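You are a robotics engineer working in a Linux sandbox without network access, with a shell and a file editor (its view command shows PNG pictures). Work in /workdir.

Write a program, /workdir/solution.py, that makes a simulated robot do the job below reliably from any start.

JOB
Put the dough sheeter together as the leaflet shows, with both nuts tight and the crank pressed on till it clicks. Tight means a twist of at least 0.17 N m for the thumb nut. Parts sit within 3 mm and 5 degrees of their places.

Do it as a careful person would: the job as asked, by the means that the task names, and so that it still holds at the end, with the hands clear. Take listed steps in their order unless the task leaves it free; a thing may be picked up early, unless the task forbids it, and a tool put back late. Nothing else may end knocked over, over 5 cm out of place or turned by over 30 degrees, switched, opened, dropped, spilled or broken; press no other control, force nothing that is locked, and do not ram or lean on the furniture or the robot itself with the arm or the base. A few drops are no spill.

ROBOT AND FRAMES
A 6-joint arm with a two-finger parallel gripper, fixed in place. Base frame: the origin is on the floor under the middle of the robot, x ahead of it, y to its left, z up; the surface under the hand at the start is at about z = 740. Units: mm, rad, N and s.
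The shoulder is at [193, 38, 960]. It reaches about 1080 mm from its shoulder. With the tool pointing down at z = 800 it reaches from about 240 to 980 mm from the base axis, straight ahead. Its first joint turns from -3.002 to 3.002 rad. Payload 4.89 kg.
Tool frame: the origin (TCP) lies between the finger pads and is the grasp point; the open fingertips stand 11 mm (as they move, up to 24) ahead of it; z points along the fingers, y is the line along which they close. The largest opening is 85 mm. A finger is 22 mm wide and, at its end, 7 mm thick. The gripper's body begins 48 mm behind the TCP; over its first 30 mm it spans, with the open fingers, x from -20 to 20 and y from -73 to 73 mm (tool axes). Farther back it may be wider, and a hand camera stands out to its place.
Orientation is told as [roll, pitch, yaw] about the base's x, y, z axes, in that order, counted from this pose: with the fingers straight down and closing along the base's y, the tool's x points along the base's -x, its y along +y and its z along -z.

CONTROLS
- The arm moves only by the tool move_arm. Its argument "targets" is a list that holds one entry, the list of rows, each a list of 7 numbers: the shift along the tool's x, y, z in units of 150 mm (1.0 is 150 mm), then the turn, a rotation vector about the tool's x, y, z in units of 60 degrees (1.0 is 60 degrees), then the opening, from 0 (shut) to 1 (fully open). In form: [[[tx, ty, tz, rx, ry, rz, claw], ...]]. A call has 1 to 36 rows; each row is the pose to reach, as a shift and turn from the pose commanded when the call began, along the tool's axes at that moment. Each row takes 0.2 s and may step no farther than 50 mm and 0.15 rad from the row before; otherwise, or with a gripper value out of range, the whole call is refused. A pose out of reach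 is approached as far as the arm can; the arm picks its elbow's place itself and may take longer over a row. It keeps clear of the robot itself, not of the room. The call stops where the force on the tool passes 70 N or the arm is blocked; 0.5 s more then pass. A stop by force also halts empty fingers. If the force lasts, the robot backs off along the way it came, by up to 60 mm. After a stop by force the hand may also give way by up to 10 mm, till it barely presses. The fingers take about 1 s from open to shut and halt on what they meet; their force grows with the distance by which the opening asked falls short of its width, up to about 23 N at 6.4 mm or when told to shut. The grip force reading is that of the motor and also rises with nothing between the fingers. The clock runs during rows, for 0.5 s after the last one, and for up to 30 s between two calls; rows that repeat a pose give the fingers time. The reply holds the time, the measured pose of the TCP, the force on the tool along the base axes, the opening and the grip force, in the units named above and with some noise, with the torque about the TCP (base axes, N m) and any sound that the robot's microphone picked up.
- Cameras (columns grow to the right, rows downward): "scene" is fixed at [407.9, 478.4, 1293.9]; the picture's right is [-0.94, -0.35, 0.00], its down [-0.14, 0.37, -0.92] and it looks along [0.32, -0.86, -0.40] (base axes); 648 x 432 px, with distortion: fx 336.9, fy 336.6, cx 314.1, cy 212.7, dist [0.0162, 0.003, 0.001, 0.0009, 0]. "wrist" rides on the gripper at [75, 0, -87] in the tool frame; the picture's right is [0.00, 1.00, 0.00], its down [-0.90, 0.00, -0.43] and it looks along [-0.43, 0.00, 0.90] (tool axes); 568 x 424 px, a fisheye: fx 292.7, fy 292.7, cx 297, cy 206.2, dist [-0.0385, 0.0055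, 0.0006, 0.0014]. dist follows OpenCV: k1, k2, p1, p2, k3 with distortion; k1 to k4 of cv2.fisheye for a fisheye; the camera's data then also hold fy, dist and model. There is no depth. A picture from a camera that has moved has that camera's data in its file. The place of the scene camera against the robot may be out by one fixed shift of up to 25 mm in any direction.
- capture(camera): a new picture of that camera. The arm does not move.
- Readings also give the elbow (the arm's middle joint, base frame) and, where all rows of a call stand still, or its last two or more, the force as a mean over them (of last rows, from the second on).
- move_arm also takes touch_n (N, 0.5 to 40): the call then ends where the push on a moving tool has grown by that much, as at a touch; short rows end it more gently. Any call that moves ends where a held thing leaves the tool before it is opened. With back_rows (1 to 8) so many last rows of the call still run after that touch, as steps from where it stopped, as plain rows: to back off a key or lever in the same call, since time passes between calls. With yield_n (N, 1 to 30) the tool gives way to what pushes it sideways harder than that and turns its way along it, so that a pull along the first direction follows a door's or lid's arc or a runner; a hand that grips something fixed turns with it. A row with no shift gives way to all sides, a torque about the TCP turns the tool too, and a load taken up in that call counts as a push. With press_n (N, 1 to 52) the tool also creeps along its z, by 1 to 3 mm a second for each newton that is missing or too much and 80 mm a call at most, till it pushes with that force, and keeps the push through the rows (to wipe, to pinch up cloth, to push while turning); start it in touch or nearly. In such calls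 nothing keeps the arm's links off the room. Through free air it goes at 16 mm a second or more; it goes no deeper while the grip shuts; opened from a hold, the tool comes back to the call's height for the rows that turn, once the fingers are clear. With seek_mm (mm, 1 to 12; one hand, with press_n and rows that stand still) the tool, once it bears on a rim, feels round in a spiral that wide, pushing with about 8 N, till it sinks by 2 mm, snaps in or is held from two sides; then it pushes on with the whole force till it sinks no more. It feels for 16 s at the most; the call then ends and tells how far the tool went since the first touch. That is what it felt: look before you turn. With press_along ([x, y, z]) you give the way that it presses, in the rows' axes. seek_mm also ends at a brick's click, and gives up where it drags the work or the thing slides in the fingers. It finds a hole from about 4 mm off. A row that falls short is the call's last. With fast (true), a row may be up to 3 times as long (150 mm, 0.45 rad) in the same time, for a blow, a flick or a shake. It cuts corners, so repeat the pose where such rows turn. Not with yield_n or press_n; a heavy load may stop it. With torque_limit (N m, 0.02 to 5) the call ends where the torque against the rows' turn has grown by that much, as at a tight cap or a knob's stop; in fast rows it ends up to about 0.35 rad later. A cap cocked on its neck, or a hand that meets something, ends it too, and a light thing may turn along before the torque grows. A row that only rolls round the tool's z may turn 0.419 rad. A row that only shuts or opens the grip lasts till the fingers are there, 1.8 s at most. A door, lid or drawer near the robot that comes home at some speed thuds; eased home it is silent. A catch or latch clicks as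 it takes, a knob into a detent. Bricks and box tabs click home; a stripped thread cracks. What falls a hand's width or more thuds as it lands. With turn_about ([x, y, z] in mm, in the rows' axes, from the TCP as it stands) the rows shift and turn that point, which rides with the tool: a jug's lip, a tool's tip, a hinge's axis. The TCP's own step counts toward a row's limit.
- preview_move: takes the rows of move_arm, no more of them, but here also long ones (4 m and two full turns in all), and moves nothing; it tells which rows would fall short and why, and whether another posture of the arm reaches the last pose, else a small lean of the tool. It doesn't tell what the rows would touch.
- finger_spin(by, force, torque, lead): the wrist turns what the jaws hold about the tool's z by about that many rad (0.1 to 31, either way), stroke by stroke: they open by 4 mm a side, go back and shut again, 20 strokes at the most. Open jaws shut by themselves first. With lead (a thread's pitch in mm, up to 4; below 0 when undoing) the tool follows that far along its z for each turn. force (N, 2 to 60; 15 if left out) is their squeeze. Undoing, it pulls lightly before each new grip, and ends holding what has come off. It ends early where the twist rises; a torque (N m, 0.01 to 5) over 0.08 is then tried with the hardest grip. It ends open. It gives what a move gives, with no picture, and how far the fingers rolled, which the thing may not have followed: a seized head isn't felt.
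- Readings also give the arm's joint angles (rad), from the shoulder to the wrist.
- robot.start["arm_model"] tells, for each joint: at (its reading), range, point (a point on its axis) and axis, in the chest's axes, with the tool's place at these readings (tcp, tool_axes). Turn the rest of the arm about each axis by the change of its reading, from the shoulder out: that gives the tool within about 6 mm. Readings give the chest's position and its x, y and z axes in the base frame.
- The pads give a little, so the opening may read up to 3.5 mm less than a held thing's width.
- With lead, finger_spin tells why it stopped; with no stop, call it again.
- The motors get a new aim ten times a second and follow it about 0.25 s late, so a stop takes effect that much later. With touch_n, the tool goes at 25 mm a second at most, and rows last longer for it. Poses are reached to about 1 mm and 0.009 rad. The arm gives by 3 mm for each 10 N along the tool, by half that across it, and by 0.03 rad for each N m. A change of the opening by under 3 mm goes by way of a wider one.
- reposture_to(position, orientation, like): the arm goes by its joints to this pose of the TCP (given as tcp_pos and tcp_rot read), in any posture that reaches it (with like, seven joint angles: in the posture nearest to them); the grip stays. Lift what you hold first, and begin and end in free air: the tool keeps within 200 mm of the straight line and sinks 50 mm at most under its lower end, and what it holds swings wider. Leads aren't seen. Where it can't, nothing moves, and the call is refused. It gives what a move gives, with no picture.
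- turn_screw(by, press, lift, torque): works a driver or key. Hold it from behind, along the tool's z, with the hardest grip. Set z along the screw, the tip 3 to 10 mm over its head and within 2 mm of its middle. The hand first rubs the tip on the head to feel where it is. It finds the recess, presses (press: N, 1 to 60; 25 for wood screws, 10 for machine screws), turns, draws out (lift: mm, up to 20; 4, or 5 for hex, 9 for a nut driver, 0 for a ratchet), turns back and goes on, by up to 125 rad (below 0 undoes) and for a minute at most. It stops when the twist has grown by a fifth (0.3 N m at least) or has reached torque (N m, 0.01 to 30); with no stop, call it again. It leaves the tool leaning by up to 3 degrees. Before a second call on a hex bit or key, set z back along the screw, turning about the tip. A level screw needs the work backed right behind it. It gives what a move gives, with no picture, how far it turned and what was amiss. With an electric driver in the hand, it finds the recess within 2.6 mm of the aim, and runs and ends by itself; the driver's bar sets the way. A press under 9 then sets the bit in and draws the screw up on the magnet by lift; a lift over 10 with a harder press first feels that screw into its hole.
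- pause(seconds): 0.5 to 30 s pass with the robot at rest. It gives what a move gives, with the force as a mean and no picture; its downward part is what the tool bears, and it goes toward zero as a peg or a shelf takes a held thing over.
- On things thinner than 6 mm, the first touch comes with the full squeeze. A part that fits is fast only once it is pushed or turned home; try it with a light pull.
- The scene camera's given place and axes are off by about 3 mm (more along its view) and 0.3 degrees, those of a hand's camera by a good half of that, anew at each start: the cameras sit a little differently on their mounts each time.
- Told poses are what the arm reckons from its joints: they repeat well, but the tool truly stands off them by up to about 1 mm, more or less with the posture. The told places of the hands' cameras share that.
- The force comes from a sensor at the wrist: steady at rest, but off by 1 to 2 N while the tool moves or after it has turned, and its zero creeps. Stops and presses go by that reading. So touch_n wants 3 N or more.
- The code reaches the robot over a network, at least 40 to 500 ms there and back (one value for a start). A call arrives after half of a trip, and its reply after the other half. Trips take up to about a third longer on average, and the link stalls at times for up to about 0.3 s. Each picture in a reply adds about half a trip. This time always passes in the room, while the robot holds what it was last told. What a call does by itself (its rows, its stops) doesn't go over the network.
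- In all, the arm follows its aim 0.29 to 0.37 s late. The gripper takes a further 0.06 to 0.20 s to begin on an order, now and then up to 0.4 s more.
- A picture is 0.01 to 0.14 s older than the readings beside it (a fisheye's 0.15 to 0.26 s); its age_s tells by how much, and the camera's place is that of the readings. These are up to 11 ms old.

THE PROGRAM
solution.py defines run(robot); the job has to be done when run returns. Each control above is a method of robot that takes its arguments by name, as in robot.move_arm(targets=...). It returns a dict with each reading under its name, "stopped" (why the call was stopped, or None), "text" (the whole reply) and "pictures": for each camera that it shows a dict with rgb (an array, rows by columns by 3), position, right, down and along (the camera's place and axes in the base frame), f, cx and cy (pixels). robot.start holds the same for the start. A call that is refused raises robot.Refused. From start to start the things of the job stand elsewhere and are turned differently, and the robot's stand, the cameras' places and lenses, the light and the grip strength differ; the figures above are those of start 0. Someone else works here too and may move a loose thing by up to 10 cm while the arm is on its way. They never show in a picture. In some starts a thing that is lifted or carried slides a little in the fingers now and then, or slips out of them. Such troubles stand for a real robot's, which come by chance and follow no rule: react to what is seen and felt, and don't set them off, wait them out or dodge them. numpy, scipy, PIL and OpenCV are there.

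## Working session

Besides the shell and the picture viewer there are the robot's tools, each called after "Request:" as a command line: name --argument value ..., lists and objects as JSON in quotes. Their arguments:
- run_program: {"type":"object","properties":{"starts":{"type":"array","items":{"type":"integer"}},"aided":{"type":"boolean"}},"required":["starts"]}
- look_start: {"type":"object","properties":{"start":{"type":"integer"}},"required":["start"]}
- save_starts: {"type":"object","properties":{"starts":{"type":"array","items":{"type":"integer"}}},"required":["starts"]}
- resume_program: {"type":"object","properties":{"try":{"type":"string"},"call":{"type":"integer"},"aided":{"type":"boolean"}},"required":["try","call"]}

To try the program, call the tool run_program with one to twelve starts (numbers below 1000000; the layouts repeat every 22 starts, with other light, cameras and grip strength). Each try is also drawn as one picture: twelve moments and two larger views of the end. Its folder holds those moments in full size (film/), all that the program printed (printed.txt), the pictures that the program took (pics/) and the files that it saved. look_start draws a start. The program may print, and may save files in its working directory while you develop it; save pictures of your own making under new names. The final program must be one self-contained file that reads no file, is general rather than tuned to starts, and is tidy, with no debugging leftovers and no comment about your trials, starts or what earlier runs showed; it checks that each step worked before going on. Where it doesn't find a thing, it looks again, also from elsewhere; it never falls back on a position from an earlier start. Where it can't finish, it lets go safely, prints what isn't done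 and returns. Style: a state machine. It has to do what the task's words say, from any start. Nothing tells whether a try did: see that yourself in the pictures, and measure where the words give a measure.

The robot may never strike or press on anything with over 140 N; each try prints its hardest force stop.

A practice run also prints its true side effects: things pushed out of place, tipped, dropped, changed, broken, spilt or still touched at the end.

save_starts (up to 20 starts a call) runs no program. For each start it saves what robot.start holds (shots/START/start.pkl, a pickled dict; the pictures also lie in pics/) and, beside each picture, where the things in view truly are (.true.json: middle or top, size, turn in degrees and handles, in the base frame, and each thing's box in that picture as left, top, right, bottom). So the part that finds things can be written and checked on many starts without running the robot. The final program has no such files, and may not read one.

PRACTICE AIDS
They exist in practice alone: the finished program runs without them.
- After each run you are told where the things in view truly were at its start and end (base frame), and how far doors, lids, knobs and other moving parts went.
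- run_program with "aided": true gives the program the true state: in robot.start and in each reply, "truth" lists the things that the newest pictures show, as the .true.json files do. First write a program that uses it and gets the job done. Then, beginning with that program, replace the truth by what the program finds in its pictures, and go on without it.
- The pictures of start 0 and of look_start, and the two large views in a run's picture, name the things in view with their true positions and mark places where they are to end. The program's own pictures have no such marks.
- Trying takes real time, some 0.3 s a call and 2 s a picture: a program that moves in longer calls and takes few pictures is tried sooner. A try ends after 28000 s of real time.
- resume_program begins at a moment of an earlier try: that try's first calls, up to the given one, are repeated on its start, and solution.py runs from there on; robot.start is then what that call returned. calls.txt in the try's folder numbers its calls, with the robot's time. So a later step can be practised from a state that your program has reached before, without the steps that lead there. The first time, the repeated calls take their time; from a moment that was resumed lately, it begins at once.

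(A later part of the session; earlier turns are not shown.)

```bash
cd /workdir; cat dev/src/3_vision.py dev/src/4_arm.py
```

```text
# ----------------------------------------------------------------------------------------- vision

WOOD = np.array([200.0, 165.0, 115.0])  # pictures are balanced so that the table has this colour
ANY_HUE = (-180, 180)
COLOURS = {  # ranges of hue, saturation and brightness
    "wood": [((26, 46), (0.27, 0.56), (85, 999)), ((26, 62), (0.2, 0.45), (190, 999))],
    "pale": [((-20, 80), (0, 0.25), (85, 999)), (ANY_HUE, (0, 0.12), (150, 999))],
    "grey": [(ANY_HUE, (0, 0.27), (0, 999))],
    "dark": [(ANY_HUE, (0, 0.36), (0, 125))],
    "teal": [((130, 212), (0.1, 1), (15, 999))],
    "blue": [((208, 250), (0.3, 1), (30, 999))],
    "green": [((75, 140), (0.28, 1), (20, 999))],
    "red": [((-20, 14), (0.42, 1), (40, 999))],
    "orange": [((14, 31), (0.6, 1), (70, 999)), ((14, 36), (0.52, 1), (195, 999))],
    "yellow": [((32, 65), (0.54, 1), (50, 999))],
}
EDGE_WAYS = 8  # edges are sorted into so many directions
ON_TABLE = np.array([20, 20, 0, 0, 0, 20.0])  # how freely a fit may shift and turn a thing


def hue_saturation_value(image):
    return cv2.split(cv2.cvtColor(image.astype(np.float32), cv2.COLOR_RGB2HSV))


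class Camera:
    """What all pictures of the hand's camera share: its place on the tool and its colour cast."""

    def __init__(self, data, tool):
        pose = shift(data["position"])
        pose[:3, :3] = Rotation.from_matrix(np.c_[data["right"], data["down"], data["along"]]).as_matrix()
        self.mount = inverse(tool) @ pose
        hue, saturation, value = hue_saturation_value(cv2.blur(data["rgb"], (5, 5)))
        warm = (hue > 20) & (hue < 50) & (saturation < 0.6) & (value > 0.6 * np.percentile(value, 80))
        wood = warm & (saturation > 0.75 * np.percentile(saturation[warm], 90))
        self.gains = WOOD / np.median(data["rgb"][wood], axis=0)


class Picture:
    """A picture of the hand's camera."""

    def __init__(self, data, tool, opening, camera):
        self.data, self.tool, self.camera = data, tool, camera
        self.image = cv2.GaussianBlur((data["rgb"] * camera.gains).astype(np.float32), (0, 0), 0.7)
        self.size = np.array(self.image.shape[1::-1])
        self.free = np.zeros(self.image.shape[:2], np.float32)  # 1 where the hand isn't in the way
        cv2.circle(self.free, (int(data["cx"]), int(data["cy"])), int(1.03 * data["f"]), 1, -1)
        cv2.rectangle(self.free, (0, 0), tuple(self.size - 1), 0, 6)
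        body = hand(opening).at(tool)
        for points in body.lattice((-1, 0, 1))[hand(opening).centres[:, 2] > -80]:
            cv2.fillConvexPoly(self.free, cv2.convexHull(self.project(points).astype(np.int32)), 0)
        self.free = cv2.erode(self.free, np.ones((7, 7)))
        self.masks = {}

    @property
    def pose(self):
        return self.tool @ self.camera.mount

    def project(self, points):
        local = apply(inverse(self.pose), points)
        off_axis = np.maximum(norm(local[..., :2], axis=-1), 1e-9)
        angle = np.arctan2(off_axis, local[..., 2])
        scale = angle * np.polyval([*self.data["dist"][::-1], 1], angle ** 2) / off_axis
        return local[..., :2] * scale[..., None] * (self.data["f"], self.data["fy"]) + (self.data["cx"], self.data["cy"])

    @staticmethod
    def sample(layer, pixels, how=cv2.INTER_LINEAR):
        """The layer's values at rows of pixels, 0 beyond the picture."""
        return cv2.remap(layer, pixels.astype(np.float32), None, how)

    def shows(self, points, others=()):
        """For each point, whether it is in view, with neither the hand nor the other things before it."""
        if not len(points):
            return np.zeros(0, bool)
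        seen = self.sample(self.free, self.project(points)[None])[0] > 0.5
        for other in others:
            seen[seen] = ~other.hides(points[seen], origin(self.pose))
        return seen

    def mask(self, colour):
        if colour not in self.masks:
            hue, saturation, value = hue_saturation_value(self.image)
            inside = [((hue - first) % 360 <= last - first) & (weakest <= saturation) & (saturation <= strongest)
                      & (darkest <= value) & (value <= brightest)
                      for (first, last), (weakest, strongest), (darkest, brightest) in COLOURS[colour]]
            self.masks[colour] = np.any(inside, axis=0).astype(np.float32)
        return self.masks[colour]

    def colours(self, colour, points, others=()):
        """For those of the points that are in view, whether they have the colour."""
        return list(self.sample(self.mask(colour), self.project(points)[None])[0][self.shows(points, others)])

    @cached_property
    def edge_distances(self):
        """For each direction, every pixel's distance from the nearest edge that runs in it."""
        slopes = np.stack([cv2.Sobel(self.image, -1, 1, 0), cv2.Sobel(self.image, -1, 0, 1)])
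        steepest = (slopes ** 2).sum(0).argmax(2)[None, :, :, None]
        across, down = np.take_along_axis(slopes, steepest, 3)[..., 0]
        least = max(20, 2.5 * np.median(np.hypot(across, down)[self.free > 0]))
        edges = cv2.Canny(across.astype(np.int16), down.astype(np.int16), least, 1.8 * least, L2gradient=True) > 0
        ways = np.arctan2(down, across)
        blank = [~edges | (abs(np.sin(ways - np.pi * k / EDGE_WAYS)) > 0.42) for k in range(EDGE_WAYS)]
        return np.array([cv2.distanceTransform(b.astype(np.uint8), cv2.DIST_L2, 3).clip(0, 99) for b in blank],
                        np.float16)

    def outline(self, shape, pose, others=()):
        """The shape's edges in view: their points, their pixels and their normals in the picture."""
        edges = shape.edges(apply(inverse(pose), origin(self.pose)))
        points = apply(pose, edges[:, :3])
        pixels = self.project(points)
        along = self.project(apply(pose, edges[:, :3] + edges[:, 3:])) - pixels
        lengths = norm(along, axis=1)
        keep = self.shows(points, others) & (lengths * norm(points - origin(self.pose), axis=1) > 0.2 * self.data["f"])
        return points[keep], pixels[keep], along[keep, ::-1] * (1, -1) / lengths[keep, None]

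    def slopes(self, points, normals):
        """How many pixels each point goes along its normal for 1 mm along x, y and z."""
        return ((self.project(points + np.eye(3)[:, None]) - self.project(points)) * normals).sum(2).T

    def nearest_edges(self, pixels, normals, reach):
        """How far along each normal the best edge within reach lies, and how strong it is."""
        steps = np.arange(-reach - 1, reach + 1.01, 0.5)
        lines = pixels[:, None] + normals[:, None] * steps[:, None]
        beside = (normals[:, ::-1] * (1, -1))[:, None]
        profiles = sum(self.sample(self.image, lines + k * beside, cv2.INTER_CUBIC) for k in (-1, 0, 1)) / 3
        slopes = norm(profiles[:, 2:] - profiles[:, :-2], axis=2)
        before, here, after, steps = slopes[:, :-2], slopes[:, 1:-1], slopes[:, 2:], steps[2:-2]
        peaks = here * ((here >= before) & (here > after))
        best = (np.arange(len(pixels)), (np.sqrt(peaks) * np.exp(-0.6 * (steps / reach) ** 2)).argmax(1))
        bend = np.minimum(before[best] - 2 * here[best] + after[best], -1e-6)
        return steps[best[1]] + np.clip(0.25 * (before[best] - after[best]) / bend, -0.5, 0.5), peaks[best]


def motion_slopes(points, slopes, pivot):
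    """Picture.slopes for the six ways in which a body can shift and turn about the pivot."""
    slopes = slopes @ pivot[:3, :3]
    return np.c_[slopes, np.radians(np.cross(apply(inverse(pivot), points), slopes))]


def fit(shape, pose, pictures, freedom, others=(), pivot=None, reaches=(3, 2, 2, 1.5), mount_freedom=(0,) * 6):
    """Moves the pose until the shape's edges lie on those of the pictures.

    The freedom tells how far the pose may be off, along and about the pivot's axes. With a
    mount_freedom, the camera's place on the tool is set right in the same go.
    """
    pivot = shift(apply(pose, shape.middle)) if pivot is None else pivot
    scales = np.r_[freedom, mount_freedom]
    total = np.zeros(12)
    for reach in reaches:
        stiffness, pull = np.eye(12), -total
        for picture in pictures:
            points, pixels, normals = picture.outline(shape, pose, others)
            if len(points):
                offsets, strengths = picture.nearest_edges(pixels, normals, reach)
                weights = np.clip((strengths - 3) / 15, 0, 1) / (1 + (3 * offsets / reach) ** 2) ** 2
                slopes = picture.slopes(points, normals)
                rows = np.c_[motion_slopes(points, slopes, pivot), -motion_slopes(points, slopes, picture.pose)] * scales
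                stiffness += rows.T @ (rows * weights[:, None])
                pull += rows.T @ (offsets * weights)
        step = np.linalg.solve(stiffness, pull)
        total += step
        pose = about(pivot, twist(step[:6] * scales[:6])) @ pose
        pictures[0].camera.mount = pictures[0].camera.mount @ twist(step[6:] * scales[6:])
    return pose


def likeness(kind, pose, pictures, others=()):
    """How well the pictures show such a thing at this pose, from 0 to 1: by its edges and its colours."""
    patch = kind.patch or kind.shape.hull
    sizes = patch.halves.prod(1)
    inner = apply(pose, np.vstack(patch.lattice((-0.6, 0, 0.6))[sizes > sizes.max() / 8]))
    on_edge, in_colour, marked = [False] * 5, [0.0], [0.5]
    for picture in pictures:
        _, pixels, normals = picture.outline(kind.shape, pose, others)
        if len(pixels):
            offsets, strengths = picture.nearest_edges(pixels, normals, 3)
            on_edge += list((abs(offsets) < 1) & (strengths > 6))
        in_colour += picture.colours(kind.colour, inner, others)
        if kind.mark:
            marked += picture.colours(kind.mark[0], apply(pose, kind.mark[1]), others)
    return np.mean(on_edge) * min(1, np.mean(in_colour) / 0.6) * min(1, 0.3 + np.mean(marked))


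def best_pictures(thing, pictures, others=(), count=3):
    """The pictures that show most of the thing from near by."""
    points = apply(thing.pose, thing.kind.shape.corners)
    worth = [picture.shows(points, others).mean() ** 2 / norm(thing.middle - origin(picture.pose))
             for picture in pictures]
    return [pictures[k] for k in np.argsort(worth)[::-1][:count] if worth[k] >= 0.4 * max(worth)]


class Chart:
    """A square piece of the table, as a grid onto which pictures are laid."""

    def __init__(self, centre, half, cell=3.0):
        self.cell, self.corner = cell, np.asarray(centre[:2]) - half
        steps = np.arange(0, 2 * half, cell)
        self.places = self.corner + np.stack(np.meshgrid(steps, steps), -1)

    def cells(self, points):
        return np.round((np.asarray(points)[..., :2] - self.corner) / self.cell).astype(np.int32)

    def share(self, colour, pictures, height):
        """For each cell at this height, how far the pictures show the colour; steep views count most."""
        points = np.dstack([self.places, np.full(self.places.shape[:2], height)])
        votes, weights = 0, 1e-3
        for picture in pictures:
            rays, pixels = origin(picture.pose) - points, picture.project(points)
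            weight = picture.sample(picture.free, pixels) * (rays[..., 2] / norm(rays, axis=2)) ** 8
            votes = votes + weight * picture.sample(picture.mask(colour), pixels)
            weights = weights + weight
        return (votes / weights).astype(np.float32)


def colour_guesses(kind, rest, headings, pictures, chart, count, allowed):
    """The poses at which a thing resting so would best cover a patch of its colour."""
    patch = (kind.patch or kind.shape.hull).at(rest)
    share = chart.share(kind.colour, pictures, np.average(patch.centres[:, 2], weights=patch.halves.prod(1)))
    stencil = Chart((0, 0), chart.cell * int(norm(patch.lattice((-1, 1))[..., :2], axis=2).max() / chart.cell + 7),
                    chart.cell)
    scores = []
    for heading in headings:
        inside = np.zeros(stencil.places.shape[:2], np.float32)
        for corners in patch.at(turn(Z, heading)).lattice((-1, 1)):
            cv2.fillConvexPoly(inside, cv2.convexHull(stencil.cells(corners)), 1)
        around = cv2.dilate(inside, np.ones((9, 9))) - cv2.dilate(inside, np.ones((3, 3)))
        scores.append(cv2.filter2D(share, -1, inside / inside.sum() - around / around.sum(),
                                   borderType=cv2.BORDER_CONSTANT))
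    scores = np.array(scores) * allowed
    guesses = []
    while len(guesses) < count and scores.max() > 0.15:
        heading, row, column = np.unravel_index(scores.argmax(), scores.shape)
        guesses.append((shift((*chart.places[row, column], 0)) @ turn(Z, headings[heading]) @ rest, scores.max()))
        scores[:, norm(chart.places - chart.places[row, column], axis=2) < np.clip(kind.shape.radius, 25, 50)] = 0
    return guesses


def edge_guesses(shape, pose, pictures, pivot, span, count=2):
    """The poses that lay most edges on edges, of those shifted in the pivot's xy plane and turned about its z."""
    step = max(1.5, shape.radius / 70)
    shifts = step * np.array(list(itertools.product(range(-6, 7), repeat=2)))
    guesses = []
    for angle in np.linspace(-span, span, 1 + 2 * round(np.radians(span) * shape.radius / (1.3 * step))):
        turned = about(pivot, turn(Z, angle)) @ pose
        hits = [np.zeros((3, len(shifts)))]
        for picture in pictures:
            points, pixels, normals = (column[::2] for column in picture.outline(shape, turned))
            moves = np.stack([picture.project(points + axis) - pixels for axis in pivot[:3, :2].T], 1)
            spots = np.clip(np.round(pixels[:, None] + shifts @ moves), 0, picture.size - 1).astype(int)
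            ways = np.round(np.arctan2(normals[:, 1], normals[:, 0]) * EDGE_WAYS / np.pi).astype(int) % EDGE_WAYS
            hits.append(np.maximum(0, 1 - picture.edge_distances[ways[:, None], spots[..., 1], spots[..., 0]] / 3.5))
        scores = np.vstack(hits).mean(0)
        guesses.append((scores.max(), shift(pivot[:3, :2] @ shifts[scores.argmax()]) @ turned))
    return [pose for _, pose in sorted(guesses, key=lambda guess: -guess[0])[:count]]


def find(kind, rests, pictures, chart, count, allowed=True, others=(), headings=range(0, 360, 10)):
    """Things of this kind that the pictures may show on the chart, the likeliest first."""
    found = []
    for rest in rests:
        for guess, contrast in colour_guesses(kind, rest, headings, pictures, chart, count, allowed):
            best = best_pictures(Thing(kind, guess), pictures, others)
            pivot, span = shift(apply(guess, kind.shape.middle)), min(90, 2200 / kind.shape.radius)
            ends = [guess] if kind.reversible(rest) else [guess, about(pivot, turn(Z, 180)) @ guess]
            poses = [fit(kind.shape, pose, best, ON_TABLE, others)
                     for end in ends for pose in edge_guesses(kind.shape, end, best[:2], pivot, span)]
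            things = [Thing(kind, pose, likeness(kind, pose, best, others) * min(1, 0.5 + contrast)) for pose in poses]
            found.append(max(things, key=lambda thing: thing.score))
    return sorted(found, key=lambda thing: -thing.score)


# ---------------------------------------------------------------------------------------- the arm

SHOULDER = np.array([60.0, 0.0, 960.0])  # where the first two axes cross
UPPER_ARM, FOREARM, SIDE_STEP, WRIST_STEP, WRIST_TO_TCP = 425, 392, 134, 100, 242
WIDEST = 85.0
DOWN = turn(Y, 180)  # the tool at roll, pitch and yaw 0


class Trouble(Exception):
    """A step didn't go as it should."""


def bearing(point):
    """A point's direction and distance from the arm's first axis."""
    x, y = point[:2] - SHOULDER[:2]
    return np.degrees(np.arctan2(y, x)), np.hypot(x, y)


def at_bearing(direction, distance, height):
    return apply(turn(Z, direction), (distance, 0, height)) + SHOULDER * (1, 1, 0)


def lean(tool):
    """How far the fingers point away from straight down."""
    return np.degrees(np.arccos(np.clip(-tool[2, 2], -1, 1)))


def yaw_and_lean(tool):
    """The tool's turn about the vertical, counted on from the way the arm points, and the turn that is left."""
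    _, _, z, w = Rotation.from_matrix((tool @ DOWN)[:3, :3]).as_quat()
    direction, distance = bearing(origin(tool))
    heading = direction - np.degrees(np.arcsin(min(1, SIDE_STEP / distance)))
    yaw = heading + wrap(np.degrees(2 * np.arctan2(z, w)) - heading)
    return np.r_[yaw, rotation_vector(turn(Z, -yaw) @ tool @ DOWN)]


def arm_links(tool):
    """The wrist and the forearm at this pose of the tool, or None if the arm doesn't reach it."""
    wrist = origin(tool) - WRIST_TO_TCP * tool[:3, 2]
    direction, distance = bearing(wrist)
    if distance < 260:
        return None
    ahead, left = turn(Z, direction - np.degrees(np.arcsin(SIDE_STEP / distance)))[:3, :2].T
    out = np.cross(tool[:3, 2], left)
    if norm(out) < 0.3:
        return None
    out /= norm(out)
    knuckle = wrist - WRIST_STEP * out - SIDE_STEP * left
    span = knuckle - SHOULDER
    if norm(span) > UPPER_ARM + FOREARM - 4 or out @ tool[:3, 0] > np.cos(np.radians(14)):
        return None
    bend = np.arccos((UPPER_ARM ** 2 + span @ span - FOREARM ** 2) / (2 * UPPER_ARM * norm(span)))
    rise = np.arctan2(span[2], span @ ahead) + bend
    to_elbow = (SHOULDER + UPPER_ARM * (np.cos(rise) * ahead + np.sin(rise) * Z) - knuckle) / FOREARM
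    axes = [np.c_[along, left, np.cross(along, left)] for along in (out, out, to_elbow)]
    return Boxes(np.array([wrist, wrist - 80 * out, knuckle + 30 * left, knuckle + 200 * to_elbow]),
                 np.array([tool[:3, :3], *axes]), np.array([(46, 46, 70), (85, 46, 46), (46, 95, 46), (200, 50, 50)]))


def within_reach(tool):
    """The pose, drawn in toward the robot as far as is needed to reach it."""
    inward = -apply(turn(Z, bearing(origin(tool))[0]), X)
    poses = (shift(inward * way) @ tool for way in range(0, 300, 4))
    return next((pose for pose in poses if arm_links(pose)), tool)


def partway(start, goal, share):
    return shift(share * (origin(goal) - origin(start))) @ start @ turn(rotation_vector(inverse(start) @ goal), share)


def straight(start, goal, step=30.0):
    """The poses on the straight way to the goal."""
    distance, angle = apart(start, goal)
    return [partway(start, goal, share) for share in np.linspace(0, 1, 2 + int(max(distance / step, angle / 7)))[1:]]


def swing(start, goal):
    """The poses on a way round the robot that starts and ends gently and never winds the wrist up."""
    first, last = (np.r_[bearing(origin(pose)), pose[2, 3], yaw_and_lean(pose)] for pose in (start, goal))
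    change = last - first
    distance = norm([np.radians(change[0]) * max(first[1], last[1]), *change[1:3]])
    count = 1 + int(max(distance / 38, norm(change[3:]) / 7))
    speeds = np.convolve(np.ones(count), np.ones(3))
    places = first + np.outer(np.cumsum(speeds) / speeds.sum(), change)
    return [within_reach(shift(at_bearing(*p[:3])) @ turn(Z, p[3]) @ turn(p[4:], 1) @ DOWN) for p in places]


class Arm:
    """The robot's controls, in terms of poses in the base frame."""

    def __init__(self, robot):
        self.robot = robot
        self.reply = robot.start
        self.aim = self.tool  # the commanded pose, from which rows count
        self.opening = WIDEST
        self.camera = Camera(robot.start["pictures"]["wrist"], self.tool)

    @property
    def tool(self):
        tool = shift(self.reply["tcp_pos"])
        tool[:3, :3] = Rotation.from_euler("xyz", self.reply["tcp_rot"]).as_matrix()
        return tool @ DOWN

    @property
    def width(self):
        return self.reply["gripper_width"]

    @property
    def force(self):
        return np.array(self.reply["wrist_force"])

    def call(self, control, aim=None, **arguments):
        """Uses a control that moves the robot, if it goes well to the aim; tells why it stopped, if it did."""
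        try:
            self.reply = getattr(self.robot, control)(**arguments)
        except self.robot.Refused as refusal:
            raise Trouble(f"{control} was refused: {refusal}") from refusal
        aim = self.tool if aim is None or self.reply["stopped"] or "press_n" in arguments else aim
        distance, angle = apart(aim, self.tool)
        self.aim = partway(aim, self.tool, 0.2 if distance < 2 and angle < 0.8 else 1)
        return self.reply["stopped"]

    def follow(self, poses, **options):
        """Runs through the poses; tells why it stopped short, if it did."""
        poses = list(poses)
        while poses:
            rows = []
            while poses and len(rows) < 36 and (not rows or norm(rows[-1][3:6]) < 2.7):
                pose = inverse(self.aim) @ poses.pop(0)
                rows.append([*origin(pose) / 150, *rotation_vector(pose) / 60, self.opening / WIDEST])
            if self.call("move_arm", self.aim @ pose, targets=[np.array(rows).tolist()], **options):
                break
        return self.reply["stopped"]

    def go(self, poses):
        """Runs through poses in free air and comes to rest."""
        steps = [pose for a, b in zip([self.aim, *poses], poses) for pose in straight(a, b, 45)]
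        if self.follow(steps + steps[-1:]):
            raise Trouble(self.reply["stopped"])

    def move(self, goal, step=25.0):
        self.go(straight(self.aim, goal, step))

    def feel(self, goal, force, step):
        """Moves straight on until something pushes back; tells whether something did."""
        return bool(self.follow(straight(self.aim, goal, step), touch_n=force))

    def press(self, way, force, rows, **options):
        """Stands and pushes with that force."""
        self.follow([self.aim] * rows, press_n=force, press_along=(way @ self.aim[:3, :3]).tolist(), **options)

    def set_opening(self, opening):
        self.opening = min(opening, WIDEST)
        self.follow([self.aim] * 3)

    def picture(self):
        return Picture(self.robot.capture(camera="wrist")["pictures"]["wrist"], self.tool, self.width, self.camera)
```

```bash
cd /workdir; cat dev/src/5_room.py dev/src/6_planner.py
```

```text
# --------------------------------------------------------------------------------------- the room

SEARCH_ORDER = [DRIVE_ROLLER, PLAIN_ROLLER, FEED_TABLE, TAKE_OFF_TABLE, FINGER_GUARD, FLOUR_PAN, CAP_BAR,
                GAP_BLOCK, TOP_BLOCK, BED_BLOCK, CRANK, THUMB_NUT]  # large things first: small ones fit into them
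SEEN = 0.42  # the likeness from which a thing counts as seen


def table_outline(chart, pictures):
    """The corners of the wooden top, as far as the pictures show it."""
    top = (chart.share("wood", pictures, TABLE_TOP) > 0.6).astype(np.uint8)
    for narrowest in (3, 15):
        top = cv2.morphologyEx(top, cv2.MORPH_OPEN, np.ones((narrowest, narrowest)))
        patches = cv2.findContours(top, cv2.RETR_EXTERNAL, cv2.CHAIN_APPROX_SIMPLE)[0]
        if not patches:
            raise Trouble("the table isn't in view")
        largest = max(patches, key=cv2.contourArea)
        top = cv2.fillPoly(np.zeros_like(top), [largest], 1)
    return cv2.boxPoints(cv2.minAreaRect(largest)) * chart.cell + chart.corner


class Room:
    """What has been seen of the table and the things on it."""

    def __init__(self):
        self.height = TABLE_TOP
        self.corners = None
        self.frame = None
        self.leaflet = []
        self.missing = [Thing(step.kind, SAME) for step in STEPS]
        self.loose = []
        self.fitted = {}  # step: thing
        self.stands = {}  # kind: boxes

    def things(self, without=None):
        return [t for t in (self.frame, *self.leaflet, *self.fitted.values(), *self.loose) if t and t is not without]

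    def seat(self, step):
        return self.frame.pose @ step.seat

    def obstacles(self, without=None, floor=0.0):
        table = Boxes.between((-1500, 1500, -1500, 1500, 0, self.height + floor))
        return Boxes.joined([table, *self.stands.values(), *(thing.hull for thing in self.things(without))])

    def tallest_loose(self):
        return max([apply(t.pose, t.kind.shape.corners)[:, 2].max() - self.height for t in self.loose], default=0)

    def chart(self):
        return Chart(self.corners.mean(0), np.ptp(self.corners, axis=0).max() / 2)

    def room_around(self, chart, without=None, stands=False):
        """For each cell, how far it is from the table's edge and from the things on it."""
        free = np.zeros(chart.places.shape[:2], np.uint8)
        cv2.fillConvexPoly(free, chart.cells(self.corners), 1)
        for boxes in [thing.hull for thing in self.things(without)] + [b for k, b in self.stands.items()
                                                                       if stands or k is LEAFLET]:
            for corners in boxes.lattice((-1, 1)):
                cv2.fillConvexPoly(free, cv2.convexHull(chart.cells(corners)), 0)
        return cv2.distanceTransform(free, cv2.DIST_L2, 3).clip(0, 999) * chart.cell

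    def free_spot(self, thing):
        """A point of the table in easy reach with room for the thing and the hand."""
        chart = self.chart()
        room = np.minimum(self.room_around(chart, thing, stands=True), thing.kind.shape.radius + 85)
        strain = np.maximum(abs(norm(chart.places - SHOULDER[:2], axis=2) - 650) - 130, 0)
        worth = room - strain - 0.04 * norm(chart.places - thing.middle[:2], axis=2)
        return np.r_[chart.places[np.unravel_index(worth.argmax(), worth.shape)], self.height]

    def note_fallen(self, thing):
        """Takes a thing that has fallen to lie on the table below."""
        thing.pose = shift((self.height - apply(thing.pose, thing.kind.shape.corners)[:, 2].min()) * Z) @ thing.pose
        thing.upset = True
        self.loose.append(thing)

    def note_stand(self, thing):
        if thing.kind.stand and not thing.handled:
            self.stands[thing.kind] = thing.kind.stand.hull.at(thing.pose)

    def search(self, thing, pictures, chart, count, room=5, **limits):
        """Where on the chart the thing may be, the likeliest place first."""
        rests = [shift(self.height * Z) @ rest for rest in thing.kind.rests]
        if not thing.upset:
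            rests = [shift(-thing.middle * (1, 1, 0)) @ thing.pose] if thing.handled else rests[:1]
        allowed = self.room_around(chart, thing) > room
        return find(thing.kind, rests, pictures, chart, count, allowed, self.things(thing), **limits)

    def find_frame(self, pictures):
        self.corners = table_outline(Chart(SHOULDER, 1500, cell=5), pictures)
        frames = self.search(self.frame or Thing(FRAME, SAME), pictures, self.chart(), 4, room=60)
        if not frames or frames[0].score < SEEN:
            raise Trouble("the frame isn't in view")
        self.frame = frames[0]
        if not self.leaflet:
            facing = rotation_vector(self.frame.pose)[2] + np.arange(-8, 9, 2)
            self.leaflet = self.search(Thing(LEAFLET, SAME), pictures, self.chart(), 1, room=70, headings=facing)
            for leaflet in self.leaflet:
                self.note_stand(leaflet)

    def find_loose(self, pictures):
        """Looks all over the table for the things that are missing or no longer where they were."""
        for thing in list(self.loose):
            if not self.still_there(thing, best_pictures(thing, pictures, self.things(thing))):
                self.note_missing(thing)
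        for thing in sorted(self.missing, key=lambda thing: (thing.upset, SEARCH_ORDER.index(thing.kind))):
            found = self.search(thing, pictures, self.chart(), 3)
            if found and found[0].score > 0.8 * SEEN:
                thing.pose, thing.score = found[0].pose, found[0].score
                self.missing.remove(thing)
                self.loose.append(thing)
                self.note_stand(thing)

    def note_missing(self, thing):
        self.loose.remove(thing)
        self.missing.append(thing)

    def still_there(self, thing, pictures):
        others = self.things(thing)
        pose = fit(thing.kind.shape, thing.pose, pictures, ON_TABLE, others)
        return likeness(thing.kind, pose, pictures, others) > 0.8 * SEEN

    def find_again(self, thing, pictures):
        """Looks for a thing round the place where it was; tells whether it is there."""
        kind, others = thing.kind, self.things(thing)
        found = self.search(thing, pictures, Chart(thing.middle, 130 + kind.shape.radius), 2)
        poses = [fit(kind.shape, thing.pose, pictures, ON_TABLE, others)]
        poses += [guess.pose for guess in found if guess.score > 0.8 * SEEN]
        scores = [likeness(kind, pose, pictures, others) for pose in poses]
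        if max(scores) > SEEN:
            thing.pose, thing.score = poses[np.argmax(scores)], max(scores)
            self.note_stand(thing)
        return max(scores) > SEEN

    def find_in_guides(self, step, pictures):
        """The step's part as it is seen in or over its seat, or None."""
        kind, seat, others = step.kind, self.seat(step), self.things(self.fitted.get(step))
        guesses = [seat @ shift(height * Z) for height in np.arange(0, kind.travel + 6, 5)]
        poses = [fit(kind.shape, guess, pictures, (0.3, 0.3, 1, 0.4, 0.4, 0.4), others,
                     guess @ shift(kind.shape.middle), (4, 3, 2, 2)) for guess in guesses]
        scores = [likeness(kind, pose, pictures, others) + 0.04 * (pose is poses[0]) for pose in poses]
        return poses[np.argmax(scores)] if max(scores) > 0.8 * SEEN else None

    def refresh(self, picture, centre, without=None):
        """Follows those loose things near the centre that the picture shows to have been moved."""
        for thing in self.loose:
            others = self.things(thing)
            if thing is not without and norm(thing.middle - centre) < 170 + thing.kind.shape.radius \
                    and picture.shows(apply(thing.pose, thing.kind.shape.corners), others).mean() > 0.7 \
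                    and not self.still_there(thing, [picture]):
                self.find_again(thing, [picture])


# --------------------------------------------------------------------------------------- planning

BACK_OFF = 45  # how far from a grip the hand stands before and after it


def clearance(tool, opening, obstacles, load=None):
    """The least gap between the obstacles and the hand, the arm and the load (in the tool's axes)."""
    links = arm_links(tool)
    if not links:
        return -np.inf
    return Boxes.joined([links, *(boxes.at(tool) for boxes in (hand(opening), load) if boxes)]).gap(obstacles)


def route(start, goal, opening, obstacles, load):
    """A way up, over and down to the goal, no higher than is needed to pass over everything."""
    lowest = max(start[2, 3], goal[2, 3])
    for height in np.arange(lowest, max(lowest, TABLE_TOP + 360) + 1, 20):
        up, over = (within_reach(shift((height - pose[2, 3]) * Z) @ pose) for pose in (start, goal))
        across = swing(up, over)
        if all(clearance(pose, opening, obstacles, load) > 16 for pose in [up, *across]):
            break
    return [*straight(start, up), *across, *straight(over, goal)]


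@dataclass
class Hold:
    """The hand on a part at one place."""
    cost: float
    tool: np.ndarray
    part: np.ndarray
    opening: float  # of the fingers, as they come or go
    fall: float = 0.0  # how far short of that place the hand has to stop


def cheapest(options):
    return min(filter(None, options), key=lambda option: option.cost, default=None)


def hold_at(grip, poses, obstacles, steepest=70, plays=(16, 9, 5), most_fall=0.0):
    """The best way to have this grip on a part that is at any one of the poses, or None."""
    def strain(tool):
        return lean(tool) / 20 + abs(yaw_and_lean(tool)[0] - bearing(origin(tool))[0]) / 200

    def gap(tool, opening):
        yield clearance(tool, grip.width, obstacles)
        for way in (0, BACK_OFF / 2, BACK_OFF):
            yield clearance(tool @ shift(-way * Z), opening, obstacles)
        yield clearance(shift(20 * Z) @ tool, grip.width, obstacles)
        yield clearance(within_reach(shift(90 * Z) @ tool @ shift(-BACK_OFF * Z)), opening, obstacles)

    best = None
    ways = [(strain(pose @ grip.tool), pose) for pose in poses if lean(pose @ grip.tool) <= steepest]
    for (cost, pose), fall, play in itertools.product(sorted(ways, key=lambda way: way[0]),
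                                                      np.arange(0, most_fall + 0.1), plays):
        cost += fall / 4 + 8 / play
        if best and cost >= best.cost:
            continue
        tool = shift(fall * Z) @ pose @ grip.tool
        if all(each > 1.2 for each in gap(tool, grip.width + play)):
            best = Hold(cost, tool, pose, grip.width + play, fall)
    return best


def hold_in_seat(kind, grip, seat, obstacles):
    steepest = 3 if kind is THUMB_NUT else 62 if kind in (CRANK, DRIVE_ROLLER) else 47
    return hold_at(grip, [seat @ way for way in kind.alike], obstacles, steepest, (9, 5), kind.fall)


@dataclass
class Plan:
    cost: float
    grip: Grip
    pick: Hold
    put: Hold
    final: bool  # whether the part goes to its seat, or to the table for a new grip


def stopovers(thing, room):
    """The poses in which the thing could be set down in a free spot."""
    kind, spot = thing.kind, shift(room.free_spot(thing))
    return [spot @ heading @ shift(-apply(rest, kind.shape.middle) * (1, 1, 0)) @ rest
            for rest in kind.rests[bool(kind.stand):] for heading in turns(Z, 45)]


def plan_moves(thing, seat, room):
    """The first pick and put on the cheapest way to the seat, with new grips on the table if need be."""
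    kind, obstacles = thing.kind, room.obstacles(thing)
    picks = {grip: hold_at(grip, [thing.pose @ way for way in kind.alike], obstacles) for grip in kind.grips}
    picks = {grip: pick for grip, pick in picks.items() if pick}
    puts = {grip: hold_in_seat(kind, grip, seat, obstacles) for grip in picks}
    direct = cheapest(Plan(grip.cost + picks[grip].cost + put.cost, grip, picks[grip], put, True)
                      for grip, put in puts.items() if put)
    if direct or not picks:
        return direct

    stops = [{grip: hold_at(grip, [pose], obstacles, 62, (16,)) for grip in kind.grips}
             for pose in stopovers(thing, room)]
    puts = {grip: hold_in_seat(kind, grip, seat, obstacles) for grip in kind.grips}
    to_go = {grip: grip.cost + put.cost for grip, put in puts.items() if put}
    for _ in range(3):
        options = []
        for holds in stops:
            onward = [hold.cost + to_go[grip] for grip, hold in holds.items() if hold and grip in to_go]
            options += [(grip, hold, grip.cost + hold.cost + min(onward)) for grip, hold in holds.items()
                        if hold and onward]
        relay = cheapest(Plan(picks[grip].cost + cost, grip, picks[grip], put, False)
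                         for grip, put, cost in options if grip in picks)
        if relay:
            return relay
        for grip, _, cost in options:
            to_go[grip] = min(cost, to_go.get(grip, np.inf))
    return None


def plan_clearing(thing, room):
    """A pick and put that sets the thing down in a free spot, out of another's way."""
    kind, obstacles = thing.kind, room.obstacles(thing)
    stops = stopovers(thing, room)
    plans = []
    for grip in kind.grips:
        pick = hold_at(grip, [thing.pose @ way for way in kind.alike], obstacles)
        put = pick and hold_at(grip, stops, obstacles, 62, (16,))
        plans.append(put and Plan(grip.cost + pick.cost + put.cost, grip, pick, put, False))
    return cheapest(plans)


def in_sight(thing, tool, room, camera):
    return not any(other.hides(thing.middle[None], origin(tool @ camera.mount))[0] for other in room.things(thing))


def viewpoints(thing, room, camera, slants, sides, distances):
    """Those poses of the tool that are free and show the thing, from so far off the vertical and to the side."""
    obstacles = room.obstacles(floor=room.tallest_loose())
    for slant, side, distance in itertools.product(slants, sides, distances):
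        facing = turn(Z, bearing(thing.middle)[0] + side) @ turn(Y, -slant)
        eye = thing.middle + apply(facing, distance * Z)
        tool = shift(eye) @ facing @ turn(Y, 10) @ DOWN @ shift(-origin(camera.mount))
        if clearance(tool, WIDEST, obstacles) > 20 and in_sight(thing, tool, room, camera):
            yield tool
```

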